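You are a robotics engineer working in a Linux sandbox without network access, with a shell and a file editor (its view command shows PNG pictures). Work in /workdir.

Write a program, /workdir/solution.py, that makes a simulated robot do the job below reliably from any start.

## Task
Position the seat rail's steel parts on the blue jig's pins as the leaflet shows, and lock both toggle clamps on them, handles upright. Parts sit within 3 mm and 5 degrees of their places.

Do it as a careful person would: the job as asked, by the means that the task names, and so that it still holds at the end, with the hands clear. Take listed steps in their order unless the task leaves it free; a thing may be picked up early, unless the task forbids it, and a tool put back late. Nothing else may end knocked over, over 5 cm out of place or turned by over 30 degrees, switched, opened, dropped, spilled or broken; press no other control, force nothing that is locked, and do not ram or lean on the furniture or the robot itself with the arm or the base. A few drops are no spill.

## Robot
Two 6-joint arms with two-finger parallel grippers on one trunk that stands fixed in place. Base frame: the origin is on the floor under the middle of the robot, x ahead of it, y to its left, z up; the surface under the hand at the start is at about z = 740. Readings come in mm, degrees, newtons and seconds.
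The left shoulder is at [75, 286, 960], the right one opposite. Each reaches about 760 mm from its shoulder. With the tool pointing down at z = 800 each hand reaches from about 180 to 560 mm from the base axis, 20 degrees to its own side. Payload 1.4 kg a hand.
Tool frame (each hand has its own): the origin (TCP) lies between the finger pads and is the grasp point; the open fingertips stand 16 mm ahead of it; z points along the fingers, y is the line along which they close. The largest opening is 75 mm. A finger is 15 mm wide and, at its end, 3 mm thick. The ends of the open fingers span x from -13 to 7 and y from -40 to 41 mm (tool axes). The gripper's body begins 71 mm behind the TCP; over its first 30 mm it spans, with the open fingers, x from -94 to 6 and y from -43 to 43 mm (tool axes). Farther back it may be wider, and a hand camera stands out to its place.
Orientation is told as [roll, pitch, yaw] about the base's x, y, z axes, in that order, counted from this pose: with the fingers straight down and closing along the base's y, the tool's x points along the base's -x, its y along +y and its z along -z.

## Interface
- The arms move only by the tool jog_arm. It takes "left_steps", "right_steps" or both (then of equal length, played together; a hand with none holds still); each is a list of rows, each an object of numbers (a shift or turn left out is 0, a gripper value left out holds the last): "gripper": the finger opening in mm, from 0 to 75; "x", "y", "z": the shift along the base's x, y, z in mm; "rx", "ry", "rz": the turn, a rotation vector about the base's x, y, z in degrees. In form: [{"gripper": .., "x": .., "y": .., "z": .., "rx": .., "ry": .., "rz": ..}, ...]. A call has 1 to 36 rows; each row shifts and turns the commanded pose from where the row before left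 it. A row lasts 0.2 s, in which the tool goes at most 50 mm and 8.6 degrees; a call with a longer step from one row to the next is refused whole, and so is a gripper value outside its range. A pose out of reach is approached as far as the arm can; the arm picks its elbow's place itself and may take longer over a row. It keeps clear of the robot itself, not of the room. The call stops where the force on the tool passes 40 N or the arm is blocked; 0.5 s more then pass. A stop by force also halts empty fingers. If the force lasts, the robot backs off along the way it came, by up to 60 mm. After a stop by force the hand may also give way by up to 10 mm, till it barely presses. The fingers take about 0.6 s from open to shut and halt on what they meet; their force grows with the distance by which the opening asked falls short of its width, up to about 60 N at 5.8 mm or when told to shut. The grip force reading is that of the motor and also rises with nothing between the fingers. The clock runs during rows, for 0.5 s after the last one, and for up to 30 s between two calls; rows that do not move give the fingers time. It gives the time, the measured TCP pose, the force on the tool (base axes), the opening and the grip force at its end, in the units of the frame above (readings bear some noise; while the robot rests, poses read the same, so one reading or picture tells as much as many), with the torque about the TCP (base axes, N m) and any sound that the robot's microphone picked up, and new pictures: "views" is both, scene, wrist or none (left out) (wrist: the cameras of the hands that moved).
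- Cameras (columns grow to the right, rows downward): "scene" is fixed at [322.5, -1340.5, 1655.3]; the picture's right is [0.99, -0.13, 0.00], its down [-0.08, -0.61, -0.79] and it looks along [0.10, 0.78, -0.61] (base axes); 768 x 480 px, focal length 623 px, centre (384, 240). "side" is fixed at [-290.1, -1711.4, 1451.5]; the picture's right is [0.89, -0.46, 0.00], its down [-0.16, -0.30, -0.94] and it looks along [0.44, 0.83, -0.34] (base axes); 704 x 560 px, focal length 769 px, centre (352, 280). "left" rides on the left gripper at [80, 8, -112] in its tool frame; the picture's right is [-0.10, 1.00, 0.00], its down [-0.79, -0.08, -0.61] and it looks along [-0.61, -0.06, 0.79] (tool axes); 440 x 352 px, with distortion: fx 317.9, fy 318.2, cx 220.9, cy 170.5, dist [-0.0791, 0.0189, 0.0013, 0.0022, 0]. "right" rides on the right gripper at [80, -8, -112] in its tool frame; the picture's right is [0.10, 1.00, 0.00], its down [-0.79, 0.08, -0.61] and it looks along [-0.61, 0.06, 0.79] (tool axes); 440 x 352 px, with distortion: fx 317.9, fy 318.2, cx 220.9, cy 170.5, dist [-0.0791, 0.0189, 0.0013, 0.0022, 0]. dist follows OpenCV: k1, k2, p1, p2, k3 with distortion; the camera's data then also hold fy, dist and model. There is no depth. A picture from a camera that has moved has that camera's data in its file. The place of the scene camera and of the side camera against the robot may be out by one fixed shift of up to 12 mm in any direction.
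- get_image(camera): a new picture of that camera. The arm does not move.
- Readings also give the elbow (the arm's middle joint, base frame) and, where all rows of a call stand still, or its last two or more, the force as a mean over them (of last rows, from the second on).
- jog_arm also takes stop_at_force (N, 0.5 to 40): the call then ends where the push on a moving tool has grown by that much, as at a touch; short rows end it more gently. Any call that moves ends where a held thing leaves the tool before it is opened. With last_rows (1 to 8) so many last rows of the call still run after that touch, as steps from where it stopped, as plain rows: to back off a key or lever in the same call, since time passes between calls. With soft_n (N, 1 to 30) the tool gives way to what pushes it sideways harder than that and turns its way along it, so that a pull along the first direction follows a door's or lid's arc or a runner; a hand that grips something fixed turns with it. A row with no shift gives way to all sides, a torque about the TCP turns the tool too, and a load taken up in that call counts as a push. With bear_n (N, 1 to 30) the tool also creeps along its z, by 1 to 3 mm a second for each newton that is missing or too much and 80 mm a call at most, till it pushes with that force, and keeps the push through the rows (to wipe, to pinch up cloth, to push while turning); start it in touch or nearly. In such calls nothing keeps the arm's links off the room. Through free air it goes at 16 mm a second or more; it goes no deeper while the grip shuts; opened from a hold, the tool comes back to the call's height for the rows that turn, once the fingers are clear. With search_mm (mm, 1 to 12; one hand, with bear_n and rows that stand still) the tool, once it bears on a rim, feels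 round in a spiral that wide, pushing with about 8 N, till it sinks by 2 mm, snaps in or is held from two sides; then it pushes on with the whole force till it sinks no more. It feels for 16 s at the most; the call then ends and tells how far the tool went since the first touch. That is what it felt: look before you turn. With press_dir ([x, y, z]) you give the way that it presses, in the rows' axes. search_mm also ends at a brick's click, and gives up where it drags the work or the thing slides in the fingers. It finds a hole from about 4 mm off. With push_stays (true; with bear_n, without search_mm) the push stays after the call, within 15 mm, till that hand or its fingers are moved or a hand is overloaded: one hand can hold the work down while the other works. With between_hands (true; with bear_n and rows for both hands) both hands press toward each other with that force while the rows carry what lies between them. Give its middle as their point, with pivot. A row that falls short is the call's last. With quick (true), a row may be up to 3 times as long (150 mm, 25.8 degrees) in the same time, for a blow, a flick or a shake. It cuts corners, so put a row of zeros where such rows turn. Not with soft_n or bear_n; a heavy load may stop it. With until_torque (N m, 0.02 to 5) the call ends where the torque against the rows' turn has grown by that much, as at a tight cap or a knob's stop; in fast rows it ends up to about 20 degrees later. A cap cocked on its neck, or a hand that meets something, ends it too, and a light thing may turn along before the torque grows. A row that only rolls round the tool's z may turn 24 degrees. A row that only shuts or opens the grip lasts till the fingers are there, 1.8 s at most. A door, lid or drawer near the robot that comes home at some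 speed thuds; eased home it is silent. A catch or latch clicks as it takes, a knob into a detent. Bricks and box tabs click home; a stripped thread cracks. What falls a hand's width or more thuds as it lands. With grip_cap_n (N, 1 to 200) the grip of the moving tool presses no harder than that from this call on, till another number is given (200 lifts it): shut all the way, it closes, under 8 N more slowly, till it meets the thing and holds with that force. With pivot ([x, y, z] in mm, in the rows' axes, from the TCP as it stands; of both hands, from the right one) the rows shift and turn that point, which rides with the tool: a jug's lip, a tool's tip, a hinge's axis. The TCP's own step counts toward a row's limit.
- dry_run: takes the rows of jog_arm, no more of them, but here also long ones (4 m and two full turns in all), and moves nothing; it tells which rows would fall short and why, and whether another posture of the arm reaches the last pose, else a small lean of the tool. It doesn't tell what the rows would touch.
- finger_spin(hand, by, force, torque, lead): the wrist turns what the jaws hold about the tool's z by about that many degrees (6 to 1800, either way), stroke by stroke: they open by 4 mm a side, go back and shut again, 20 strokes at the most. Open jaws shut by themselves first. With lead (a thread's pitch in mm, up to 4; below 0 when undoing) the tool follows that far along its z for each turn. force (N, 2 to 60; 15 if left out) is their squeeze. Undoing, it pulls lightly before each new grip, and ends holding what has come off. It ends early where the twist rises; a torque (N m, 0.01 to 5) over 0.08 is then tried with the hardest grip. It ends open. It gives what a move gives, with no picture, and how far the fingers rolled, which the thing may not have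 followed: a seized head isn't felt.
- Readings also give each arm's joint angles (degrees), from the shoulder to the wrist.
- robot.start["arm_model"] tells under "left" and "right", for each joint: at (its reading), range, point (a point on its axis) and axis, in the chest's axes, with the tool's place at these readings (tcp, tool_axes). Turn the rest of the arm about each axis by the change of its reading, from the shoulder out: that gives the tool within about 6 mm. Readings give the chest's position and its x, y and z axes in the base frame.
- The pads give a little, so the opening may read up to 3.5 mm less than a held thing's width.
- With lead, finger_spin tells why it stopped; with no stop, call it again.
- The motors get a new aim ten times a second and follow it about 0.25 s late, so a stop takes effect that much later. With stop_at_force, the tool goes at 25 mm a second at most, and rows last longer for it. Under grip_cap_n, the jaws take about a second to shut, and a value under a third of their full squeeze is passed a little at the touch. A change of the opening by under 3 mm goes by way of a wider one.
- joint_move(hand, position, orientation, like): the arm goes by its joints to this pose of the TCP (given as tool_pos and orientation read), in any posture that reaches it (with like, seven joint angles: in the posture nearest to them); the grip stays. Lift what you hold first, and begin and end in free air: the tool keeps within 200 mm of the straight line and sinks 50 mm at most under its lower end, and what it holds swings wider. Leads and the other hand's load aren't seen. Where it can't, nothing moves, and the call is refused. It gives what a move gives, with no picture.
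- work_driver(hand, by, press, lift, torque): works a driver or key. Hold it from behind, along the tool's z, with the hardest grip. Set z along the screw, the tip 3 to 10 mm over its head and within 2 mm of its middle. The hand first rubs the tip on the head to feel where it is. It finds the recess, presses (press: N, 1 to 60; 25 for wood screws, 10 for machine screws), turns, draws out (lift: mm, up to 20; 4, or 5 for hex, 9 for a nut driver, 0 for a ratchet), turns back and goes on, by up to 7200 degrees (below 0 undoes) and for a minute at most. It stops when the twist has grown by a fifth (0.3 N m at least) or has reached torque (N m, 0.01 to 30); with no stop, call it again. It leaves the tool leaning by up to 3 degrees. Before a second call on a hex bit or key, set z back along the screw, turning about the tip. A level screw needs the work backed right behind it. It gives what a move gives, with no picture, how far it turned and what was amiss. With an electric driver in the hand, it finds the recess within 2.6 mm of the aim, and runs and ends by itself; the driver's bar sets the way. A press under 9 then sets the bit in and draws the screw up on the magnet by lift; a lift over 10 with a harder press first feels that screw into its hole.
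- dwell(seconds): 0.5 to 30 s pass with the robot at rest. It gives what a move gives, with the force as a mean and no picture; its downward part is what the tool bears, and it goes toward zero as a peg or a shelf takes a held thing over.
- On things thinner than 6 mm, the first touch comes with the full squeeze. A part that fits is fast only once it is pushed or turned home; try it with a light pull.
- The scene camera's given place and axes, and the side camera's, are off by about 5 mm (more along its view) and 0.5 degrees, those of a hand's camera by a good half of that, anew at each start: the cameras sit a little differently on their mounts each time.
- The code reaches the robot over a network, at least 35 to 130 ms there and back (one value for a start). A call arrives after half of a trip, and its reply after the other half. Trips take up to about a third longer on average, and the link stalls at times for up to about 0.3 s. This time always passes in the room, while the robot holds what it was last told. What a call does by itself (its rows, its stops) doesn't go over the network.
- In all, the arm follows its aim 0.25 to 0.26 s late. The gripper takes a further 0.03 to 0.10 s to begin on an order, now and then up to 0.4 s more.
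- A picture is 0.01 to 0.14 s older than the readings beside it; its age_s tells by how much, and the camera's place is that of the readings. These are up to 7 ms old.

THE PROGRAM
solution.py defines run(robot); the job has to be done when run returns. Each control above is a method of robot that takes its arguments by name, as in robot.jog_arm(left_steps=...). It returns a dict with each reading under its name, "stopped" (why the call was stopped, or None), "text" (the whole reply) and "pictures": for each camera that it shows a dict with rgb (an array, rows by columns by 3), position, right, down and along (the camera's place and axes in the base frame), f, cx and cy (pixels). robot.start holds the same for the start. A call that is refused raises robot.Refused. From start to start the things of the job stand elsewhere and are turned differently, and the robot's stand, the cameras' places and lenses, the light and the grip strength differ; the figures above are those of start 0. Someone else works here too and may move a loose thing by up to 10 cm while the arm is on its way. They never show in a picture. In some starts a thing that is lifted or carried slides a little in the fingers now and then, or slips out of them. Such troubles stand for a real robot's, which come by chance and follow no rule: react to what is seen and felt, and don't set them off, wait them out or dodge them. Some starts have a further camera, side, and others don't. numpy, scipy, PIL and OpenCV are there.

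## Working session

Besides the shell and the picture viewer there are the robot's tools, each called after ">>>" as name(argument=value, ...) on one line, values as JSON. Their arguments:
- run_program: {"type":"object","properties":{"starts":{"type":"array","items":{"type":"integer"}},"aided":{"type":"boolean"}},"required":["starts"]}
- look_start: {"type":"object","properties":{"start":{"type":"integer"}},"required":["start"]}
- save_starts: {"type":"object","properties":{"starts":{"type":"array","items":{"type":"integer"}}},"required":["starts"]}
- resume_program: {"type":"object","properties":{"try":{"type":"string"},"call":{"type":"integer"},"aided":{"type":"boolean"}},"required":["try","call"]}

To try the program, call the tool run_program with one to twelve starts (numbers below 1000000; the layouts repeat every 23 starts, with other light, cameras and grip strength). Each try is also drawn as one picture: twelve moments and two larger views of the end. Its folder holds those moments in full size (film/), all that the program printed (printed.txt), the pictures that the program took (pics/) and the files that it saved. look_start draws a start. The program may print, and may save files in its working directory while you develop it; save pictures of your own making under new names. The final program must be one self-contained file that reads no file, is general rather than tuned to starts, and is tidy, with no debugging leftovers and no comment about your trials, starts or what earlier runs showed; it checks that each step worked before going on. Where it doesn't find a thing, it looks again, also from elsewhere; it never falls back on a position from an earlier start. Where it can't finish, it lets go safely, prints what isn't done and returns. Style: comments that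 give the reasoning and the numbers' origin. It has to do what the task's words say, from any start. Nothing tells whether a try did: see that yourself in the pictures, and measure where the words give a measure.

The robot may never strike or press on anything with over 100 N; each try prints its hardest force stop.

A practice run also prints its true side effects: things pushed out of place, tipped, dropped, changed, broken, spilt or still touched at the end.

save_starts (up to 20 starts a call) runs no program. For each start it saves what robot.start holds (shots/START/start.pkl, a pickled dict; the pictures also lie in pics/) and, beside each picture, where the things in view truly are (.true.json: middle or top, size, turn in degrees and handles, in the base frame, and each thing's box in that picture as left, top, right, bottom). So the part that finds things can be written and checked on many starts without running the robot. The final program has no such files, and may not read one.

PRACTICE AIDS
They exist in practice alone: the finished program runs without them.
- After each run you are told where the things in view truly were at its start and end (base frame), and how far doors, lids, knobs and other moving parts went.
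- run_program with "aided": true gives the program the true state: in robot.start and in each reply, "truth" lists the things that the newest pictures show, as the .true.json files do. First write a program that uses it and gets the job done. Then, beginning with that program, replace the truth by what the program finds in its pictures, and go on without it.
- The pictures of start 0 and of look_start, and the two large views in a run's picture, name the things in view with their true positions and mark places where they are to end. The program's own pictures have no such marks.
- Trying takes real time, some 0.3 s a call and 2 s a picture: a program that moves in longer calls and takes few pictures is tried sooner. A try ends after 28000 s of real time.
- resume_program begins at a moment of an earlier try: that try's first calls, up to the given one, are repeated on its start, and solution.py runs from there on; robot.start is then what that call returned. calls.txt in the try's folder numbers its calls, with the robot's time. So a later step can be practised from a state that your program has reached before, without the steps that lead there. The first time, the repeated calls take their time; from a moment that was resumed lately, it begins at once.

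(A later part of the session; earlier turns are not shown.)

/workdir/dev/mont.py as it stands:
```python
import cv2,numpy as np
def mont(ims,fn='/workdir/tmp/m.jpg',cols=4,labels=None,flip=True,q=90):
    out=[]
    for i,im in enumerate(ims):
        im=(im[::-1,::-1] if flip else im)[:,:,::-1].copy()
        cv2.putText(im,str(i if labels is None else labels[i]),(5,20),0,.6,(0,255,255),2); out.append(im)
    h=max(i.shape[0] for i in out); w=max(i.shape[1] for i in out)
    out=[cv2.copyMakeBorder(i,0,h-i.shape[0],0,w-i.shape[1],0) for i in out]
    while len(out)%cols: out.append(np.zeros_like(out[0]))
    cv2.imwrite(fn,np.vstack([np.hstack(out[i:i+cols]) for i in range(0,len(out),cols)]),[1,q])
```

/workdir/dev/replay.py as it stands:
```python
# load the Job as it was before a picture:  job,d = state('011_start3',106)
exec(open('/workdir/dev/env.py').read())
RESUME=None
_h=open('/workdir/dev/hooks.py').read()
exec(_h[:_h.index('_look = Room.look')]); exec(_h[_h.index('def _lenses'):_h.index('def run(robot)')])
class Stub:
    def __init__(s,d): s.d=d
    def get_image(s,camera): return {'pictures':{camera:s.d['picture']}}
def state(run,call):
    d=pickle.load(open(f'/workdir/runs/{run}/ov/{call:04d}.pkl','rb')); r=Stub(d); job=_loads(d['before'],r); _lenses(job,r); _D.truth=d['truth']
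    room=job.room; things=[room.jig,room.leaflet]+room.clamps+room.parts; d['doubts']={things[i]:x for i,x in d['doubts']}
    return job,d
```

```bash
cd /workdir; cat src/p8*
```

```text
# -------------------------------------------------------------------------- planning

BLOCKED = 1000.0  # the cost of what can't be done; the farther from possible, the more is added


def ranked(options):
    """The possible ones of some (cost, ...) tuples, cheapest first."""
    return sorted((option for option in options if option[0] < BLOCKED), key=lambda option: option[0])


class Grip:
    """One way to hold a part: the tool's pose in the part's frame, and the jaws' openings."""

    def __init__(self, tool, pinch):
        self.pose, self.pinch, self.cost = tool, pinch, 0.0
        self.coming, self.way = tool, UP  # the pose before the jaws close, and the way out from there
        # To come, to hold and to leave.
        self.wide, self.shut, self.free = min(abs(pinch.width + 14), 75), 0 if pinch.width > 0 else 75, min(abs(pinch.width + 7), 75)

    @classmethod
    def shaped(cls, kind, pinch, at, pitch, skew=0.0, lean=0.0, slant=0.0, higher=0.0):
        """A pinch in the frame at, pitched about the closing axis and coming at a slant between the pads."""
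        askew = pose(rz(skew) @ rx(lean))
        tool = pose(ry(-pitch) @ DOWN, (0, 0, higher + HALF_TIP * abs(math.sin(math.radians(pitch))))) @ shift(*-FINGERTIP)
        grip = cls(at @ tool, pinch)
        grip.coming, grip.way = at @ askew @ tool, (at @ askew)[:3, :3] @ ry(slant) @ UP
        # Pitched fingers that close across a long part hold it at a corner only, about which its weight can swing it.
        grip.cost = (pinch.cost + (pitch / (12 if kind.body.radius > 100 and pinch.axis else 30)) ** 2 + (kind.weight * pinch.spot[1] / 70) ** 2
                     + abs(skew) / 6 + abs(lean) / 3 + abs(slant) / 20 + higher)
        return grip

    def like(self, other):
        """Whether two grips are within some 20 degrees of each other."""
        return np.abs(self.pose - other.pose)[:3, :3].max() < 0.36

    def fits(self, kind):
        """Whether the hand keeps off the part, with the jaws set to pass it by 3 mm a side."""
        def clear(tool, gap):
            return clearance(kind.body, inv(tool), hand_balls(gap)) > 0.5

        for width in self.pinch.width + np.array([14, 22, 32, 44, 58]):
            if width * self.pinch.width > 0 and width <= 75 and clear(self.coming, abs(width - 6)):
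                self.wide = abs(width)
                return clear(self.coming, self.wide) and clear(self.pose, self.free)
        return False


def pinchings(kind):
    """Each pinch with its frame in each of the part's symmetric turns, with the hand either way round."""
    found = {}
    for pinch, turn, flip in itertools.product(kind.pinches, kind.turns, (0, 180)):
        at = turn @ pose(rz(pinch.axis + flip), pinch.spot)
        found.setdefault(tuple(at.round(2).flat), (pinch, at))
    return list(found.values())


GRIPS = {kind: [grip for pinch, at in pinchings(kind) for pitch in pinch.pitches
                if (grip := Grip.shaped(kind, pinch, at, pitch)).fits(kind) or pinch.in_holes] for kind, _ in STEPS}


class Space:
    """The obstacles for one arm. For plans, the other arm is taken to be parked, as it will be."""

    FAR = 60.0  # no distance beyond this matters
    LEVERS = np.radians([600, 600, 480, 280, 220, 150])  # mm that a degree of each joint moves the hand at most
    HALT, EFFORT = 80.0, 200  # what the halt at a waypoint costs, in mm of travel; how many legs are tested at most
    RAISED = np.array([10.0, 90.0, 65.0, 90.0])  # joints 2 to 5 with the hand high over the table and drawn in
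    PARKED = np.array([-25.0, -9.0, 98.0, 86.0, 90.0, 0.0])  # beside the shoulder, the fingertips 280 mm over the table

    def __init__(self, room, hand, skip=(), plan=True, slack=0.0):
        """slack: how much of the usual room to spare (mm, and degrees at the joints) a plan may have lost since it was made."""
        self.belief, self.hand, self.slack = room.belief, hand, slack
        solids = room.solids(skip=[room.held(hand), *skip]) + [(SHELF, np.eye(4))]
        if not room.jig.known:  # stay over anything as tall as the clamps
            solids.append((Body([box(160, 900, -900, 900, TABLE_Z, TABLE_Z + 190)]), np.eye(4)))
        if not room.leaflet.known:  # and out of the far half of the table
            solids.append((Body([box(520, 900, -900, 900, TABLE_Z, TABLE_Z + 280)]), np.eye(4)))
        self.solids = [(body, inv(T), carry(T, body.middle)) for body, T in solids]
        other = HANDS[hand == HANDS[0]]
        q = self.PARKED if plan else self.belief.q[other]
        self.other = np.vstack([carry_balls(self.belief.tool(other, q), ROUGH_BALLS), link_balls(other, q)])

    def gaps(self, q, cloud):
        """The distances of the hand's cloud, and of the forearm, from each obstacle near them."""
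        links, points = link_balls(self.hand, q), carry(self.belief.tool(self.hand, q), cloud[:, :3])
        arms = np.vstack([self.other, links[:12]])
        gaps = [(cdist(points, arms[:, :3]) - arms[:, 3] - cloud[:, 3:]).min(), (points[:, 2] - cloud[:, 3]).min() - TABLE_Z,
                clearance(SHELF, inv(forward(self.hand, q)), cloud)]  # the robot itself goes by what its motors read
        points, radii = np.vstack([points, links[12:, :3]]), np.concatenate([cloud[:, 3], links[12:, 3]])
        low, high = (points - radii[:, None]).min(0), (points + radii[:, None]).max(0)
        for body, into, middle in self.solids:
            if np.linalg.norm(middle - middle.clip(low, high)) < body.radius + self.FAR:
                local = carry(into, points)
                near = np.linalg.norm(local - local.clip(body.low, body.high), axis=1) - radii < self.FAR
                gaps.append((body.distance(local[near]) - radii[near]).min(initial=self.FAR))
        return np.minimum(gaps, self.FAR)

    def cost(self, poses, cloud, margin=1.0):
        """How awkward it is to have the tool at these poses."""
        joints = []
        for T in poses:
            joints.append(self.belief.joints(self.hand, T))
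            if leeway(joints[-1]) < 1 - self.slack:
                return BLOCKED + self.FAR - leeway(joints[-1])
        worst = 0.0
        for q in joints:
            gaps = self.gaps(q, cloud)
            if gaps.min() < margin - self.slack:
                return BLOCKED + margin - gaps.min()
            # The straighter the elbow, the less exactly the arm comes to rest.
            worst = max(worst, 4 * np.exp(-gaps / 4).sum() + 3 * math.exp(-leeway(q) / 5) + 4 * math.exp((JOINT_MIN[2] - q[2]) / 12))
        return worst

    def waypoints(self, near, far, room):
        """Joints that may lead away from one end of a way: above it, beside it, drawn in and partly turned."""
        here = forward(self.hand, near)
        steps = [(0, 0, 35), (0, 0, 80), (0, 0, 130)] + [rz(angle) @ (90, 0, 15) for angle in range(0, 360, 45)]
        nodes = [inverse(self.hand, shift(*step) @ here) for step in steps]
        for up, drawn, rolled, swung in RANDOM.random((20, 4)) ** (1, 1.5, 2, 3):
            q = inverse(self.hand, shift(z=180 * up) @ here)
            q[1:5] += (self.RAISED - q[1:5]) * drawn
            q[[0, 5]] += (far - q)[[0, 5]] * (swung, rolled)
            nodes.append(q)
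        # Out of a tight corner, each next one is the roomiest and highest of some small random steps.
        q = near
        while len(nodes) < 43 and room(q) < 40:
            trials = (q + RANDOM.normal(0, 18, (14, 6)) / self.LEVERS).clip(JOINT_MIN, JOINT_MAX)
            q = max(trials, key=lambda trial: min(room(trial), 2 * room((q + trial) / 2)) + 0.2 * forward(self.hand, trial)[2, 3])
            nodes.append(q)
        return np.clip(nodes, JOINT_MIN, JOINT_MAX)

    def route(self, goal, cloud, margin):
        """A short way to the goal, as (joints, the least room on the leg to them); None if there is none.

        Each millimetre with less room than the margin costs a toll, and 14 mm less is too little."""
        known = {}

        def room(q):
            return known.get(q.tobytes()) or known.setdefault(q.tobytes(), self.gaps(q, cloud).min())

        def toll(gap):
            return 1 + 20 * np.square(np.maximum(margin - gap, 0) / 14)

        def leg(a, b):
            """The cost of a leg and its least room. It is halved until nothing can lie between the tested spots."""
            pieces, cost, tightest = [(a, b)], self.HALT, self.FAR
            for a, b in pieces:
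                gaps, length = np.array([room(a), room(b)]), np.abs(b - a) @ self.LEVERS
                if (tightest := min(tightest, *gaps)) < least:
                    return 0, tightest
                if length > max(8, 1.2 * gaps.min(), gaps.sum() - 1.2 * margin):
                    pieces += [(a, (a + b) / 2), ((a + b) / 2, b)]
                else:
                    cost += np.linalg.norm((b - a) * self.LEVERS) * toll(gaps).mean()
            return cost, tightest

        start = self.belief.q[self.hand]
        least, nodes, legs = min(margin - 14, room(start) - 1.5, room(goal) - 1.5), [start, goal], {}
        for rounds in range(self.EFFORT):
            # Legs are tested only when the cheapest chain needs them, with ever less hope in long and tight ones.
            if rounds in (1, self.EFFORT // 2) and not 0 < legs[0, 1][0] < 2 * self.HALT + np.linalg.norm((goal - start) * self.LEVERS):
                nodes += [q for ends in ((start, goal), (goal, start)) for q in self.waypoints(*ends, room) if room(q) > least]
            gaps, lengths = np.array([room(q) for q in nodes]), cdist(nodes * self.LEVERS, nodes * self.LEVERS)
            risk = lengths / np.add.outer(gaps, gaps).clip(5)
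            costs = self.HALT + lengths * (np.add.outer(toll(gaps), toll(gaps)) / 6 + 2 / 3 + rounds * (0.01 + risk / 200))
            for (i, j), (cost, _) in legs.items():
                costs[i, j] = costs[j, i] = cost
            onward, chain = dijkstra(costs, indices=1, return_predecessors=True)[1], [0]
            while chain[-1] > 1 or len(chain) == 1:
                chain.append(onward[chain[-1]])
            if chain[-1] != 1:
                continue
            links = [tuple(sorted(link)) for link in itertools.pairwise(chain)]
            untested = max((link for link in links if link not in legs), key=lambda link: risk[link], default=None)
            if untested is None:
                return [(nodes[k], legs[link][1]) for k, link in zip(chain[1:], links)]
            legs[untested] = leg(*(nodes[k] for k in untested))
        return None


class Planner:
    """Chooses grips, places to set a part down on the way, and places to look from."""

    DETOUR = 6.0  # setting a part down and taking it anew is worth it only to avoid a very tight or stretched move
    TIGHT = 8.0  # a grip that costs more has under 2 mm or 2 degrees to spare, or is far from plain
    RISK = 20.0  # of taking a part up to the jig, or 500 mm over the table, by its sloping faces
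    SPACING = 15.0  # between a part that is set down and its neighbours
    SPOTS = np.array([lying(*spot) for spot in RANDOM.uniform((200, -560, 0), (640, 560, 360), (12000, 3))])

    def __init__(self, room):
        self.room, self.belief = room, room.belief

    def pose_of(self, place):
        return self.room.place(place.jig) @ place.pose

    def rise(self, kind, T):
        """How far a part at T is lifted straight up: clear of the pins' tips on the jig, else clear of its
        neighbours, as far as the robot's shelf over it allows."""
        local, points = inv(self.room.place(self.room.jig)) @ T, carry(T, kind.skin)
        if np.all(np.abs(local[:2, 3]) < JIG.body.high[:2]):
            return max(35.0, LONG_TIP + 18 - local[2, 3])
        under = SHELF.distance(points * (1, 1, 0) + SHELF.middle * UP) < 8
        return (SHELF.low[2] - 5 - points[under, 2]).clip(15, 35).min(initial=35.0)

    def stance(self, space, kind, T, grip, taking):
        """The cost of taking or leaving a part at T with a grip, with the way out from there."""
        tool, way, rise = (*((grip.coming, grip.way) if taking else (grip.pose, UP)), self.rise(kind, T))
        frames = [T @ shift(*way * height) for height in np.linspace(0, rise, int(rise / 17) + 1)]
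        cost = space.cost([frame @ tool for frame in frames], hand_balls(grip.wide if taking else grip.free))
        if cost < BLOCKED and way[2] < 0.99:  # at a slant, the part itself may meet something
            cost = max(cost, space.cost([frame @ tool for frame in frames[1:]], balls(carry(inv(tool), kind.skin), 0)))
        return cost

    def odd_grips(self, spaces, kind, T):
        """For a part that is far off or hemmed in: grips that come askew, leaning or at a slant, bred from random ones."""
        choices = [(hand, pinch, at) for hand in HANDS for pinch, at in pinchings(kind) if not pinch.in_holes]

        def trial(choice, genes):
            (hand, pinch, at), genes = choice, genes.clip(-1, 1)
            grip = Grip.shaped(kind, pinch, at, *(genes * (45, pinch.skew, pinch.skew / 2, 60, 2) + (9, 0, 0, 0, 2)))
            spare = leeway(self.belief.joints(hand, T @ grip.coming))
            if spare < 1:
                return BLOCKED + Space.FAR - spare, choice, genes, grip
            cost = self.stance(spaces[hand], kind, T, grip, True) if grip.fits(kind) else 2 * BLOCKED
            return cost + grip.cost * (1 if cost < BLOCKED else 0.1), choice, genes, grip

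        # Each choice keeps its own best, so that a near miss doesn't crowd out the others.
        best = [min((trial(choice, RANDOM.uniform(-1, 1, 5)) for _ in range(40)), key=lambda entry: entry[0]) for choice in choices]
        for kept, stride in ((12, 0.5), (8, 0.4), (5, 0.25), (3, 0.15), (3, 0.08)):
            best = sorted(best, key=lambda entry: entry[0])[:kept]
            for k, _ in itertools.product(range(len(best)), range(40)):
                _, choice, genes, _ = best[k]
                best[k] = min(best[k], trial(choice, genes + RANDOM.normal(0, stride, 5) * (RANDOM.random(5) < 0.5)), key=lambda entry: entry[0])
        return [(cost, choice[0], grip) for cost, choice, _, grip in ranked(best)]

    def next_move(self, parts):
        """The best next move toward getting one of these parts onto the jig: (cost, part, hand, grip, place)."""
        room = self.room
        for odd in (False, True):
            moves = ranked(move for part in parts for move in self.moves(part, odd))
            if moves:
                return moves[0]
        # Other loose parts may be in the way. Then one of them is laid aside first.
        for part in [part for part in parts if part.parent not in HANDS]:
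            others = [other for other in room.loose() if other is not part]
            for _, _, _, grip, place in self.moves(part, True, ignore=others):
                there, hand = self.pose_of(place), hand_balls(grip.wide)
                needed = np.vstack([carry_balls(room.place(part) @ grip.coming, hand), carry_balls(there @ grip.pose, hand),
                                    balls(carry(there, part.kind.skin), self.SPACING - 5)])
                for other in others:
                    if clearance(other.kind.body, room.place(other), needed) < 5:
                        for move in self.moves(other, True, aside=needed):
                            return move
        raise Setback(f"no way to move the {parts[0].kind.name} is within reach")

    def moves(self, part, odd, ignore=(), aside=None):
        """The best move of a part, if it has one: to its place, or else, or if it is to go aside from a cloud, on the table."""
        room, kind, here = self.room, part.kind, self.room.place(part)
        spaces = {hand: Space(room, hand, skip=[part, *ignore]) for hand in HANDS}
        plain = [(hand, grip) for hand in HANDS for grip in GRIPS[kind]]
        if part.parent in HANDS:
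            starts = [(0.0, part.parent, Grip(inv(here) @ self.belief.tool(part.parent), part.grip.pinch))]
        else:
            starts = ranked((grip.cost + self.stance(spaces[hand], kind, here, grip, True), hand, grip) for hand, grip in plain)
            if not (starts and starts[0][0] < self.TIGHT):
                starts = ranked(starts + self.odd_grips(spaces, kind, here)) if odd else []
            # What has failed once may well fail again.
            starts = ranked((cost + 3 * sum(hand == used and grip.like(old) for used, old in part.tried), hand, grip) for cost, hand, grip in starts)
        if not starts:
            return []

        goals, known = [Place(place.pose @ turn, place.jig, place.through) for place in room.vacant(kind) for turn in kind.turns], {}

        def finish(hand, grip):
            """The cost of leaving the part at the best of its places. Symmetric grips come to the same poses there."""
            keys = [(hand, *(goal.pose @ grip.pose).round(1).flat) for goal in goals]
            for key, goal in zip(keys, goals):
                if key not in known:
                    known[key] = self.stance(spaces[hand], kind, self.pose_of(goal), grip, False) + self.RISK * grip.pinch.sloping
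            return min(zip(map(known.get, keys), goals), key=lambda end: end[0])

        options, to_go = [], np.array([finish(hand, grip)[0] for hand, grip in plain])
        for cost, hand, grip in starts if aside is None else []:
            more, goal = finish(hand, grip)
            options.append((cost + more, hand, grip, goal))
        if not any(option[0] < starts[0][0] + self.DETOUR + to_go.min() for option in options):
            options += self.detours(part, spaces, starts, plain, to_go, *self.free_spots(part, ignore, aside))
        return [(cost, part, *rest) for cost, *rest in ranked(options)[:1]]

    def detours(self, part, spaces, starts, plain, ends, spots, crowding):
        """A move to a spot on the table from which other grips, by way of one more spot at most, get the part to its place."""
        kind, here, grips = part.kind, self.room.place(part), [start[1:] for start in starts] + plain
        # The cost of each grip at each spot is guessed from its reach, and worked out when the best chain needs it.
        spare = np.array([leeway(inverse(hand, spots @ grip.pose)) for hand, grip in grips])
        table, exact = np.where(spare > 0, 3 + 6 * np.exp(-spare.clip(0) / 8), BLOCKED), np.zeros(spare.shape, bool)
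        first, own = (np.array(costs)[:, None] for costs in ([start[0] for start in starts], [grip.cost for _, grip in plain]))
        distance = np.linalg.norm(spots[:, :3, 3] - here[:3, 3], axis=1)
        halt = self.DETOUR * (1 + 2 * crowding) + distance / 300
        first = first + np.outer([grip.pinch.sloping for _, _, grip in starts], self.RISK * distance / 500)
        for rounds in range(400 if len(spots) else 0):
            guess = table + ~exact * (rounds / 100)  # ever less hope in the untried
            lay, take = guess[:len(starts)] + halt, guess[len(starts):]
            last = own + take + ends[:, None]
            second = take + halt + last.min(0)
            onward = own + take + np.minimum(ends, second.min(1))[:, None]
            total = first + lay + onward.min(0)
            start, spot = np.unravel_index(total.argmin(), total.shape)
            if total[start, spot] >= BLOCKED:
                break
            k = onward[:, spot].argmin()
            chain = [(start, spot), (len(starts) + k, spot)]
            if second[k].min() < ends[k]:
                chain += [(len(starts) + k, second[k].argmin()), (len(starts) + last[:, second[k].argmin()].argmin(), second[k].argmin())]
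            link = next((link for link in chain if not exact[link]), None)
            if link is None:
                return [(total[start, spot], *grips[start], Place(spots[spot]))]
            hand, grip = grips[link[0]]
            table[link], exact[link] = self.stance(spaces[hand], kind, spots[link[1]], grip, link[0] >= len(starts)), True
        return []

    def free_spots(self, part, ignore, aside):
        """Poses on the table that are clear of a cloud and of all but the ignored things, and how many of those lie on each."""
        room, body = self.room, part.kind.body
        skin, spots = part.kind.skin[::3], self.SPOTS
        # A part may overhang the known table a little.
        corners = (inv(room.place(room.jig)) @ spots @ np.c_[0.5 * box(*np.c_[body.low, body.high].flat), np.ones(8)].T)[:, :2]
        spots = spots[((corners > room.ground[0, :, None]) & (corners < room.ground[1, :, None])).all((1, 2))]

        def touch(other, T):
            local = inv(T) @ spots
            near = other.distance(local[:, :3, 3]) < body.radius + 2 * self.SPACING
            points = local[near, :3] @ np.c_[skin, np.ones(len(skin))].T
            near[near] = [other.distance(cloud.T).min() < self.SPACING for cloud in points]
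            return near

        for solid in room.solids(skip=[part, *ignore]) + [(SHELF, shift(z=TABLE_Z - SHELF.middle[2]))]:  # nor under the shelf
            spots = spots[~touch(*solid)]
        spots = spots[:1500]
        if aside is not None:
            spots = spots[[clearance(body, spot, aside) > self.SPACING for spot in spots]]
        return spots, sum(touch(other.kind.body, room.place(other)) for other in ignore)

    def swing(self, clamp, axle):
        """How to take a clamp's handle and swing it up: (hand, the tool's pose on the axle for each angle of the handle)."""
        now, options = self.room.angle(clamp, axle), []
        at_axle = self.room.place(self.room.jig) @ axle
        spaces, cloud = {hand: Space(self.room, hand, skip=[clamp]) for hand in HANDS}, hand_balls(HANDLE + 14)

        def tool(angle, roll, pitch):
            return pose(rx(-angle)) @ shift(z=HANDLE_AT) @ pose(rz(roll) @ ry(-pitch) @ DOWN) @ shift(*-PINCH)

        def cost(hand, angle, roll, pitch):
            T = at_axle @ tool(angle, roll, pitch)
            if leeway(inverse(hand, T)) < -8 or clearance(CLAMP.body, inv(tool(0, roll, pitch)), cloud) < 3:
                return BLOCKED
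            return spaces[hand].cost([T @ shift(z=-back) for back in (0, 40)], cloud, 8)

        # The pads let the round handle turn about their closing axis, but not gladly: the less, the better.
        for hand, roll in itertools.product(HANDS, range(0, 360, 15)):
            firsts, lasts = (ranked((cost(hand, angle, roll, pitch), pitch) for pitch in range(-100, 101, 10)) for angle in (now, 0))
            options += [(a + b + ((first - last) / 50) ** 2, hand, roll, first, last) for a, first in firsts for b, last in lasts]
        for _, hand, roll, first, last in ranked(options):
            def arc(angle):
                return tool(angle, roll, np.interp(angle, (0, max(now, 1)), (last, first)))

            if spaces[hand].cost([at_axle @ arc(angle) for angle in np.linspace(-5, now, 9)], cloud, 8) < BLOCKED:
                return hand, arc
        raise Setback("a clamp's handle is out of reach")

    def viewpoints(self, hand, thing, R, distance, margin):
        """Joints that show a thing, with the tool about that far off and turned about as R."""
        room, space, cloud = self.room, Space(self.room, hand), hand_balls(75)
        here, others = room.place(thing), room.solids(skip=[thing])
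        for spread in np.linspace(0, 1.5, 150):
            turned = twist(np.r_[0, 0, 0, RANDOM.normal(0, spread, 3) * (20, 20, 50)])[:3, :3] @ R
            # The free part of the picture, beyond the fingers, lies about a ray 23 degrees from the tool's axis.
            ahead = distance + 100 * spread * RANDOM.random()
            T = pose(turned, carry(here, thing.kind.centre) - turned @ (min(0, 33 - 0.42 * ahead), 0, ahead))
            if space.cost([T], cloud, margin) < BLOCKED:
                C = inv(T @ MOUNT[hand])
                if Trace(room.lenses[hand], thing.kind, C @ here, [(body, C @ S) for body, S in others]).share > 0.45:
                    yield self.belief.joints(hand, T)

    def lookouts(self, wanted, hands, margin):
        """Poses of either hand, best first, by how much of the wanted cells they show: (hand, joints)."""
        room, options, wanted = self.room, [], wanted + 1e-9
        for body, T in room.solids(skip=[part for part in room.parts if part.sightings < 2]):
            wanted = wanted * np.where(body.distance(carry(inv(T), room.CELLS + (0, 0, 5))) < 10, 1e-3, 1)
        cells, wanted = room.CELLS[wanted > 0.02 * wanted.max()], wanted[wanted > 0.02 * wanted.max()]
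        for hand in hands:
            space, view = Space(room, hand), room.lenses[hand]
            for _ in range(120):
                point = cells[RANDOM.choice(len(cells), p=wanted / wanted.sum())]
                heading = math.degrees(math.atan2(point[1] + 300 * SIDE[hand], point[0] - 60))
                R = rz(heading + RANDOM.uniform(-110, 110)) @ ry(RANDOM.uniform(-35, 35)) @ DOWN
                T = pose(R, point - R @ (MOUNT[hand][:3, 3] + RANDOM.uniform(300, 480) * np.array([-0.4, 0, 0.92])))
                q = self.belief.joints(hand, T)
                if leeway(q) > 2 and space.gaps(q, hand_balls(75)).min() > margin:
                    C = T @ MOUNT[hand]
                    seen = carry(inv(C), cells)
                    # A cell counts if a part on it would be in view whole, and near enough to be told.
                    shown = np.all([view.shows(seen + step) for step in ((30, 30, 0), (-30, -30, 0), (30, -30, 0), (-30, 30, 0))], axis=0)
                    shown &= np.linalg.norm(seen, axis=1) < room.NEAR - 10
                    for body, into, _ in space.solids:
                        if body.radius > 150 and shown.any():
                            shown[shown] = ~body.hides(carry(into, C[:3, 3]), carry(into, cells[shown] + (0, 0, 5)))
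                    effort = np.linalg.norm((q - self.belief.q[hand]) * Space.LEVERS)
                    options.append((wanted @ shown / (1 + effort / 2000), hand, q))
        return [option[1:] for option in sorted(options, key=lambda option: -option[0])]
```

```bash
cd /workdir; cat src/p9*
```

```text
# ------------------------------------------------------------------------------- job

class Job:
    """The steps of the leaflet. One arm works at a time; the other waits drawn in, at its own side."""

    PATIENCE = 16  # moves and setbacks that one step of the leaflet may take
    ON_PINS, SET_DOWN = (0.5, 0.5, 0.3, 0.3, 0.3, 1.5), (2, 2, 0.3, 0.1, 0.1, 2)  # how far off a part may be when let go

    def __init__(self, robot):
        self.arms = {hand: Arm(robot, hand) for hand in HANDS}
        self.room = Room(robot, self.arms)
        self.belief, self.planner = self.room.belief, Planner(self.room)
        self.cameras = [camera for camera in robot.start["pictures"] if camera not in HANDS]
        self.way_out = {}  # for a hand that is down among the things, the pose to back off to
        self.locked = []
        for arm in self.arms.values():
            arm.on_move = self.belief.moved

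    # ---- moving

    def margin(self, hand):
        """Room to keep on the way. An arm is some 30 mm off until the jig has been seen from it."""
        return 18.0 if self.room.jig_views[hand] >= 2 else 45.0

    def travel(self, hand, goal, gap=None):
        """Go to these joint angles round all obstacles."""
        arm, part = self.arms[hand], self.room.held(hand)
        cloud = hand_balls(max(arm.gap, gap or 0))
        if part:
            cloud = np.vstack([cloud, balls(carry(inv(self.belief.tool(hand)) @ self.room.place(part), part.kind.skin), 0)])
        margin = self.margin(hand)
        path = Space(self.room, hand, plan=False).route(goal, cloud, margin)
        if path is None:
            raise Setback(f"the {hand} arm has no clear way")
        self.way_out.pop(hand, None)
        # The slower the arm goes, the closer it keeps to its way.
        arm.glide([(q, (0.7 if part else 1.0) * np.interp(spare, (margin - 14, margin), (0.4, 1))) for q, spare in path], gap)
        if np.abs(arm.q - goal).max() > 5:
            raise Setback(f"the {hand} arm didn't get where it was sent")

    def park(self, hand):
        if np.abs(self.arms[hand].q - Space.PARKED).max() > 5:
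            self.travel(hand, Space.PARKED, 75)

    def use(self, hand):
        self.park(HANDS[hand == HANDS[0]])

    def miss(self, hand, aim, spots):
        """How far some spots of the tool frame are from where the aim puts them: across, and too high."""
        error = carry(self.belief.tool(hand), spots) - carry(aim, spots)
        return np.linalg.norm(error[:, :2], axis=1).max(), error[:, 2].mean()

    def slide(self, hand, aim):
        """Go straight and slowly, in pieces short enough for the joints' arcs not to matter."""
        start = self.belief.tool(hand)
        step = untwist(inv(start) @ aim)
        pieces = int(np.linalg.norm(step[:3]) / 28) + 1
        path = [self.belief.joints(hand, start @ twist(step * (k + 1) / pieces)) for k in range(pieces)]
        self.arms[hand].glide([(q.clip(JOINT_MIN - 2, JOINT_MAX + 2), 0.3) for q in path])

    def creep(self, hand, aim):
        """Go straight in short steps that leave no force behind, so that a part on its pins doesn't jam."""
        start = self.belief.tool(hand)
        step = untwist(inv(start) @ aim)
        for share in np.linspace(0, 1, int(np.linalg.norm(step[:3]) / 10) + 2)[1:]:
            self.arms[hand].nudge(self.belief.joints(hand, start @ twist(step * share)).clip(JOINT_MIN - 2, JOINT_MAX + 2))

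    def settle(self, hand, aim, spots, tolerances, free=True):
        """Shake the arm until the spots are near their aim, across and in height. free: whether it is sure to touch nothing."""
        arm = self.arms[hand]
        if free:
            arm.anchor()
        for leniency in (1.0, 1.2, 1.4, 1.6, 1.8, 1.8, 1.8):
            arm.home_in(self.belief.joints(hand, aim)) if free else arm.nudge(self.belief.joints(hand, aim), shake=True)
            if np.all(np.abs(self.miss(hand, aim, spots)) < leniency * np.array(tolerances)):
                return
        raise Setback(f"the {hand} arm won't come to rest at its aim")

    def press(self, hand, aim, spots, tolerance):
        """Go down to an aim and tell how far above it the arm stays. Only a near miss gets a push, of some 1 N a mm."""
        for push in (0, 2, 4, 6):
            self.arms[hand].nudge(self.belief.joints(hand, shift(z=-push) @ aim), shake=True)
            high = self.miss(hand, aim, spots)[1]
            if high < tolerance or (push and high > 5.5):
                break
        return high

    def look_at(self, hand, thing, R, distance, doubt=None):
        """Look at a thing from about that far along the tool's axis; from elsewhere if that doesn't show it."""
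        thing.fit = None
        for tries in range(3):
            goals = list(itertools.islice(self.planner.viewpoints(hand, thing, R, distance + 30 * tries, self.margin(hand)), 1 + 8 * tries))
            if goals:
                self.travel(hand, goals[-1], 75)
                self.room.look(hand, {thing: doubt})
                if not thing.known or (thing.fit and thing.fit.share > 0.3):
                    break
        return thing.known and thing.fit is not None

    def across(self, turn=0):
        """The tool's axes for a slanting view across the rail from the robot's side, which shows heights."""
        J = self.room.place(self.room.jig)
        return J[:3, :3] @ rz(turn + 180 * (J[0, 0] < 0)) @ ry(-20) @ DOWN

    # ---- finding

    def survey(self, needed):
        """Look round until every thing is found and each loose part has been seen plainly twice.

        The search is longer while a thing of the needed kinds is missing."""
        room = self.room
        lacking = lambda: [thing.kind.name for thing in room.missing() if thing.kind in (JIG, LEAFLET, *needed)]
        for looks in range(45):
            doubtful = [part for part in room.loose() if part.sightings < 2]
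            raw = [hand for hand in HANDS if room.jig_views[hand] < 2]
            if not (room.missing() or doubtful or raw) or (looks >= 20 and not lacking()):
                break
            if looks % 10 == 0 and (looks or not room.jig.known):
                for hand in HANDS:
                    self.park(hand)
                room.unseen = np.maximum(room.unseen, 0.05)
                for camera in self.cameras:
                    if room.missing():
                        room.look(camera)
            near = lambda thing, size: np.exp(-0.5 * np.square((room.CELLS - room.place(thing)[:3, 3]) / size).sum(1))
            if room.jig.known and raw:
                wanted, hands = near(room.jig, 60), raw[:1]
            else:
                wanted = room.unseen * bool(room.missing()) * (near(room.jig, 300) if room.jig.known else 1)
                wanted, hands = wanted + sum(near(part, 20) for part in doubtful) * max(wanted.max(), 0.01), HANDS
            for hand, goal in self.planner.lookouts(wanted, hands, max(map(self.margin, hands)) + 5)[:3]:
                try:
                    self.use(hand)
                    self.travel(hand, goal, 75)
                except Setback:
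                    continue
                room.look(hand)
                break
        if lacking():
            raise LookupError("not found: " + ", ".join(lacking()))
        room.note_ground()

    # ---- loading

    def pick(self, part, hand, grip):
        room, belief, arm, kind, pinch = self.room, self.belief, self.arms[hand], part.kind, grip.pinch
        aim = lambda height=0.0: room.place(part) @ shift(*grip.way * height) @ grip.coming
        planned, tips = aim(), FINGERTIP[None]
        part.tried.append((hand, grip))
        self.use(hand)
        if not self.look_at(hand, part, planned[:3, :3], 90 + kind.body.high[2]) or apart(aim(), planned) > 20:
            raise Setback(f"the {kind.name} isn't where it was")
        if self.planner.stance(Space(room, hand, skip=[part], slack=1.0), kind, room.place(part), grip, True) >= BLOCKED:
            raise Setback(f"the {kind.name} lies otherwise than it seemed")
        rise = self.planner.rise(kind, room.place(part))
        self.travel(hand, belief.joints(hand, aim(rise)), grip.wide)
        room.look(hand)
        if not (part.fit or room.screened(hand, part)) or apart(aim(), planned) > 20:
            raise Setback(f"the {kind.name} isn't where it was")
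        self.way_out[hand] = aim(rise)
        self.settle(hand, aim(rise), tips, (2.0, 4.5))
        self.slide(hand, aim(12))
        if pinch.in_holes:  # which leave the fingers 2 mm all round, and take only their tips
            self.settle(hand, aim(10), tips, (1.2, 3.0))
        self.settle(hand, aim(), tips, (1.3, 0.9) if pinch.in_holes else (2.0, 2.3), free=False)

        # The closing jaws centre the part and square it to the pads; the rest stays as it was.
        lay, on_pins, grasp = room.place(part), part.parent is room.jig, belief.tool(hand)
        lifted = lambda height: shift(*lay[:3, :3] @ grip.way * height) @ grasp
        in_hand = inv(grip.pose @ twist(untwist(inv(aim()) @ grasp) * (1, 0, 1, 0, 1, 0)))
        askew = 0.4 * np.abs(untwist(inv(grip.pose) @ grip.coming)[3:])  # friction may leave some of it
        # Slick pads squeeze sloping faces out of a firm grip, rough ones need it: if one force has failed, another may hold.
        arm.grip(grip.shut, (30, 22, FIRM, 17)[len(part.tried) % 4] if pinch.sloping else FIRM)
        part.grip, part.origin = grip, Place(lay)
        belief.put(part, in_hand, np.r_[1.2, 0.8, 1.2, 2 + askew], parent=hand, pivot=shift(*FINGERTIP))
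        if abs(arm.gap - abs(pinch.width)) < 6:
            arm.load = kind.weight, carry(in_hand, kind.centre)
            (self.creep if on_pins else self.slide)(hand, lifted(rise))
            if self.in_fingers(part, hand) or room.screened(hand, part):
                return
            self.slide(hand, lifted(rise - 12 if on_pins else 4))
        arm.grip(grip.wide)
        belief.put(part, lay, kind.spread)
        raise Setback(f"the {kind.name} wasn't gripped well")

    def in_fingers(self, part, hand):
        """See how the part sits in the fingers: as it was, slid a little, or swung about the pads."""
        for doubt in (Room.SLID, 2.5 * Room.SLID, (6, 2, 6, 4, 30, 4)):
            self.room.look(hand, {part: doubt})
            if part.fit:
                return True
        return False

    def put(self, part, hand, place):
        room, belief, arm, kind = self.room, self.belief, self.arms[hand], part.kind
        held = lambda: inv(belief.tool(hand)) @ room.place(part)
        aim = lambda height: shift(z=height) @ self.planner.pose_of(place) @ inv(held())
        holes = lambda: carry(held(), kind.holes)

        def check():
            if place.jig and not self.in_fingers(part, hand):
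                raise Setback(f"the {kind.name} isn't seen in the fingers")
            grip = Grip(inv(held()), part.grip.pinch)
            cost = self.planner.stance(Space(room, hand, slack=2.0), kind, self.planner.pose_of(place), grip, False)
            if cost >= BLOCKED and place is not part.origin:
                raise Setback(f"the {kind.name} sits in the fingers otherwise than planned")

        rise, hover = self.planner.rise(kind, self.planner.pose_of(place)), place.through + 5
        self.travel(hand, belief.joints(hand, aim(rise)))
        if not place.jig:
            room.look(hand)
        check()
        self.way_out[hand] = aim(rise)
        self.settle(hand, aim(rise), holes(), (3.0, 4.5))
        if place.jig:
            self.slide(hand, aim(hover + 2))
            check()
            self.settle(hand, aim(hover), holes(), (1.1, 3.0))
        else:
            self.slide(hand, aim(hover + 6))
        # Down in short steps: a part that has missed its pin holds the soft arm back.
        for height in [*np.arange(hover - 12, 3, -12), 0]:
            high = self.press(hand, aim(height), holes(), 3.5 if height else 1.0)
            if high > 4.5 and height + high > (min(10, place.through / 2) if place.jig else 10):
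                raise Setback(f"the {kind.name} doesn't go down")
        arm.grip(part.grip.free)
        belief.put(part, place.pose, self.ON_PINS if place.jig else self.SET_DOWN, parent=place.jig)
        self.slide(hand, shift(z=rise) @ belief.tool(hand))

    def seated(self, part, hand, place):
        """Whether a part is seen at a place. Across the line of sight a fit is good to 1 mm, and a part that
        is 3 mm too high or 5 degrees askew shows some 2 mm off; along that line a fit tells little.

        Among the jig's many edges a fit may go astray, so one bad view can be outvoted by two good ones."""
        votes = 0
        for turn, doubt in ((0, 1), (40, 2), (-40, 2), (0, 3)):
            self.belief.put(part, place.pose, self.ON_PINS, parent=place.jig)
            seen = self.look_at(hand, part, self.across(turn), 110, doubt * np.array([1.5, 1.5, 3, 1.5, 1.5, 4]))
            wanted, found = (carry(inv(self.belief.camera(hand)) @ T, part.kind.skin) for T in (self.planner.pose_of(place), self.room.place(part)))
            votes += 1 if seen and np.linalg.norm(np.cross(found, unit(wanted)), axis=1).mean() < 1.6 else -1
            if votes > 0:
                # The pins hold it truer than a fit tells; from now on it helps to place the cameras.
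                self.belief.put(part, place.pose, [0.4, 0.4, 0.2, 0.2, 0.2, 25 / part.kind.body.radius], parent=place.jig)
                return True
            if votes < -1 and seen:
                break
        if not seen:
            self.room.lose(part)
        return False

    def place_for(self, part, kind):
        """A part that is left in the hand goes on toward its place if it is of this kind and is seen, else onto
        the table, or at worst back to where it was taken."""
        onward = part.kind is kind and self.in_fingers(part, part.parent)
        moves = self.planner.moves(part, False, aside=None if onward else np.zeros((0, 4)))
        return moves[0][-1] if moves else part.origin

    def load(self, kind):
        """Move one part a step on: onto one of this kind's places, or on the table where that helps."""
        room = self.room
        if part := next(filter(None, map(room.held, HANDS)), None):
            hand, place = part.parent, self.place_for(part, kind)
        else:
            self.survey([kind])
            _, part, hand, grip, place = self.planner.next_move([part for part in room.parts if part.kind is kind and part not in room.loaded])
            self.pick(part, hand, grip)
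        self.put(part, hand, place)
        if not place.jig:
            part.tried = []
            self.look_at(hand, part, self.belief.tool(hand)[:3, :3], 120)
        elif self.seated(part, hand, place):
            room.loaded[part] = min(room.places[kind], key=lambda other: apart(other.pose, place.pose))
        else:
            raise Setback(f"the {kind.name} doesn't sit right")

    # ---- clamping

    def upright(self, hand, clamp, axle):
        """Look at a clamp's handle, and tell whether it stands upright; its angle is seen to about 1 degree."""
        for turn, doubt in ((0, 2), (30, 8), (-30, 30)):
            if self.look_at(hand, clamp, self.across(turn), 130, (0, 0, 0, doubt, 0, 0)):
                return abs(self.room.angle(clamp, axle)) < 2.5
        raise Setback("a clamp's handle isn't seen")

    def lock(self, clamp, axle):
        """Pinch a clamp's handle, swing it up, push it home and see that it stays there."""
        room, belief = self.room, self.belief
        hand, arc = self.planner.swing(clamp, axle)
        arm, aim = self.arms[hand], lambda angle: room.place(room.jig) @ axle @ arc(angle)
        self.use(hand)
        if not self.upright(hand, clamp, axle):
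            now, tips = room.angle(clamp, axle), FINGERTIP[None]
            self.travel(hand, belief.joints(hand, aim(now) @ shift(z=-40)), HANDLE + 14)
            room.look(hand)
            self.way_out[hand] = aim(now) @ shift(z=-40)
            self.settle(hand, aim(now) @ shift(z=-40), tips, (2.5, 4.0))
            self.slide(hand, aim(now))
            self.settle(hand, aim(now), tips, (1.8, 2.5))
            arm.grip(HANDLE - 4)  # lightly, so that the handle can turn between the pads
            try:
                if arm.gap < HANDLE - 3:
                    raise Setback("the fingers missed a clamp's handle")
                # The toggle resists over its last 8 degrees. It is home when the pinch gets no farther at about
                # upright; each degree of command beyond that presses with some 4 N.
                for angle in np.r_[np.arange(now - 8, 8, -8), np.arange(4, -9, -2)]:
                    arm.nudge(belief.joints(hand, aim(angle)))
                    pinch = carry(inv(room.place(room.jig) @ axle) @ belief.tool(hand), PINCH)
                    before, now = now, math.degrees(math.atan2(pinch[1], pinch[2]))
                    if now < 2 and now - angle > 2.5 and before - now < 0.8:
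                        break
            finally:
                belief.put(clamp, axle @ pose(rx(-max(now, 0))), [0.3, 0.3, 0.3, 3, 0.2, 0.2], parent=room.jig)
                self.way_out[hand] = belief.tool(hand) @ shift(z=-40)
                arm.grip(HANDLE + 14)
            self.slide(hand, self.way_out[hand])
            if not self.upright(hand, clamp, axle):
                raise Setback("a clamp's handle isn't upright")
        self.locked.append(clamp)

    # ---- the whole

    def back_off(self):
        """After a setback, a hand that is down among the things goes out the way it came."""
        for hand, arm in self.arms.items():
            if not self.room.held(hand):
                arm.load = None
            if hand in self.way_out and apart(self.way_out[hand], self.belief.tool(hand)) > 5:
                self.creep(hand, self.way_out[hand])
            self.way_out.pop(hand, None)

    def insist(self, step, done):
        """Repeat a step until it is done, backing off after each setback."""
        troubled = False
        for _ in range(self.PATIENCE):
            try:
                if troubled:
                    troubled = False
                    self.back_off()
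                step()
            except Setback as setback:
                print("Trying again:", setback)
                troubled = True
                for part in filter(None, map(self.room.held, HANDS)) if isinstance(setback, Slip) else []:
                    self.room.lose(part)
            if done():
                return
        raise TimeoutError("too many setbacks")

    def work(self):
        for kind, _ in STEPS:
            if self.room.vacant(kind):
                self.insist(lambda: self.load(kind), lambda: not self.room.vacant(kind))
        for clamp, axle in zip(self.room.clamps, CLAMP_AXLES):
            self.insist(lambda: self.lock(clamp, axle), lambda: clamp in self.locked)

    def stand_clear(self):
        """Set down whatever is still held, and draw both arms in."""
        for part in filter(None, map(self.room.held, HANDS)):
            self.put(part, part.parent, self.place_for(part, None))
        for hand in HANDS:
            self.park(hand)

    def undone(self):
        parts = [f"{kind.name} not in place" for kind, _ in STEPS for _ in self.room.vacant(kind)]
        return parts + ["clamp not locked"] * (len(self.room.clamps) - len(self.locked))


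def run(robot):
    job = Job(robot)
    resting = lambda: all(np.abs(arm.q - Space.PARKED).max() <= 5 for arm in job.arms.values())
    for task in (job.work, lambda: job.insist(job.stand_clear, resting)):
        try:
            task()
        except Exception as trouble:  # whatever stopped the work, the hands still have to let go and clear off
            print("Giving up:", trouble)
    print("Not done: " + ", ".join(job.undone()) if job.undone() else "All parts are on their pins and both clamps are locked.")
```

```bash
cd /workdir; cp -r src tmp/src_bak6; cat tmp/k6.py; cat tmp/k5.py; cat dev/ed.py; cat dev/env.py
```

```text
exec(open('/workdir/dev/replay.py').read())
np.set_printoptions(precision=2)
import re
V=[]
for run in ['037_start%d'%s for s in (52,47,53,58,59,46,94,50,51,55,57)]:
    L=open(f'runs/{run}/dev.txt').read().split('\n')
    calls=[int(re.match(r'\[ *(\d+)',l)[1]) for l in L if ' look ' in l and 'panel*' in l][:3:2]+[int(re.match(r'\[ *(\d+)',l)[1]) for l in L if ' look ' in l and re.search(r'panel q\S+ sh(1.0|0.9)',l)][-2:]
    for c in calls:
        job,d=state(run,c); room=job.room; b=job.belief; part=next(p for p in room.parts if p.kind is PANEL)
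        if not part.known: continue
        view=View(d['camera'],d['picture']); room.mask_robot(view); bl=room.blockers(view.camera,part)
        f=b.sight(view,part,part.kind,bl,Room.SLID)
        if f and f.quality>.38: V.append((view,f.pose,bl,part.parent in HANDS))
held=np.array([v[3] for v in V]); print(len(V),held.sum())
def model(p):
    w,h,ft,br,R,y1,r1,r0=p
    return Kind("panel", hat(-120, 120, (w, h), (ft, 0), br),[rim((0, y, h + SHEET / 2), r) for y, r in ((-90, r1), (-y1, R), (0, r0), (y1, R), (90, r1))],symmetry=180,step=3.0)
cov=np.diag([1.5,1.5,1.5,.7,.7,.7])**2
def qs(p):
    k=model(p); return np.array([Fit(v,k,T,T,cov,bl).quality for v,T,bl,_ in V])
p=np.array([21.8,13.8,24.55,42,11.3,45,4.4,4.9]); best=qs(p); print(p,best[held].mean(),best[held].min(),best[~held].mean(),flush=True)
for step in (.5,.5,.25):
    for i in range(len(p)):
        for s in (1,-1):
            while True:
                t=p.copy(); t[i]+=s*step; q=qs(t)
                if q.mean()>best.mean()+.001: p,best=t,q
                else: break
    print(p,best[held].mean(),best[held].min(),best[~held].mean(),best[~held].min(),flush=True)
exec(open('/workdir/dev/replay.py').read())
import re,collections
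R=collections.defaultdict(list)
for run in sys.argv[1:]:
    calls=[int(re.match(r'\[ *(\d+)',l)[1]) for l in open(f'runs/{run}/dev.txt') if ' look ' in l and ('*' in l or 'NOFIT' in l)]
    for c in calls[::2]:
        job,d=state(run,c); room=job.room; b=job.belief; part=room.held(d['camera'])
        if not part: continue
        view=View(d['camera'],d['picture']); room.mask_robot(view); bl=room.blockers(view.camera,part)
        f=b.sight(view,part,part.kind,bl,Room.SLID)
        if f is None: continue
        b.learn(view.camera,part,f); T=inv(b.tool(view.camera))@room.place(part); row=[f.quality]
        for off in ([5,0,0,0,0,0],[0,0,5,0,0,0],[0,0,0,0,20,0],[25,0,0,0,0,0]):
            P=shift(*FINGERTIP); b.put(part,P@twist(off)@inv(P)@T,[.4]*3+[.5]*3,parent=view.camera,pivot=P)
            g=b.sight(view,part,part.kind,bl,Room.SLID if off[0]>10 else None); row.append(g.quality*(g.surprise<40) if g else 0)
        R[part.kind.name].append(row)
for k,v in R.items():
    v=np.array(v); print(k,len(v),'true',np.percentile(v[:,0],[0,10,50]),'false 50/90/max',*[np.percentile(v[:,i],[50,90,100]) for i in range(1,5)])
import glob as _g
def _file(text):
    fs=[f for f in sorted(_g.glob('/workdir/src/p*.py')) if text in open(f).read()]
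    if len(fs)!=1: print('EDIT FAILED',len(fs),repr(text[:90])); return None
    return fs[0]
def sub(old, new):
    fn=_file(old)
    if fn:
        s=open(fn).read()
        if s.count(old)!=1: print('EDIT AMBIGUOUS',repr(old[:90])); return
        open(fn,'w').write(s.replace(old,new))
def between(a, b, new):
    fn=_file(a)
    if fn:
        s=open(fn).read(); i=s.index(a); j=s.find(b,i) if b else len(s)
        if j<0 or s.count(a)!=1: print('EDIT END FAILED',repr(a[:60]),repr(b)); return
        open(fn,'w').write(s[:i]+new+s[j:])
import sys,pickle,glob,time,os,json; sys.path.insert(0,'/workdir/dev')
for f in sorted(glob.glob('/workdir/src/p*.py')): exec(compile(open(f).read(),f,'exec'))
from mont import mont
np.set_printoptions(precision=2,suppress=True,linewidth=170)
def draw(view,items,k=2,gamma=0.7,crop=None,mask=False):
    im=(255*(view.rgb/255.)**gamma).astype(np.uint8)
    if mask: im[view.mask>0]//=2
    im=cv2.resize(im,None,fx=k,fy=k,interpolation=cv2.INTER_CUBIC); allp=[]
    for kind,T,*rest in items:
        tr=Trace(view,kind,T,rest[0] if rest else ())
        if not len(tr.points): continue
        uv=(tr.at(T)[0]+.5)*k-.5; allp.append(uv)
        for u in uv: cv2.circle(im,tuple(np.rint(u*16).astype(int)),10,rest[1] if len(rest)>1 else (255,0,0),-1,cv2.LINE_AA,4)
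    if crop and allp:
        c=(allp[0].min(0)+allp[0].max(0))/2; x=int(np.clip(c[0]-crop/2,0,im.shape[1]-crop)); y=int(np.clip(c[1]-crop/2,0,im.shape[0]-crop)); im=im[y:y+crop,x:x+crop]
    return im
KIND={'deep rail channel':CHANNEL,'shallow closing panel':PANEL,'dark bulkhead':BULKHEAD,'weld nut':NUT,'seat bracket':SEAT,'belt bracket':BELT}
LAY=pickle.load(open('/workdir/tmp/layouts.pkl','rb')); LAY[20]['jig']=(588,22,45)
K2={'channel':CHANNEL,'panel':PANEL,'bulkhead':BULKHEAD,'nut':NUT,'seat':SEAT,'belt':BELT}
def truths(s):
    out=[]
    for n,x,y,yaw in LAY[s%23]['parts']:
        if n in K2: k=K2[n]; out.append((k,lying(x,y,yaw-90)@shift(0,-k.body.middle[1],0)))
    return out
def calviews(s):
    for e in pickle.load(open(f'/workdir/tmp/cal{s}.pkl','rb')):
        v=View(e['hand'],e['pic']); v.mask=e['mask']; v.cam=e['cam']; v.e=e; v.s=s; yield v
```

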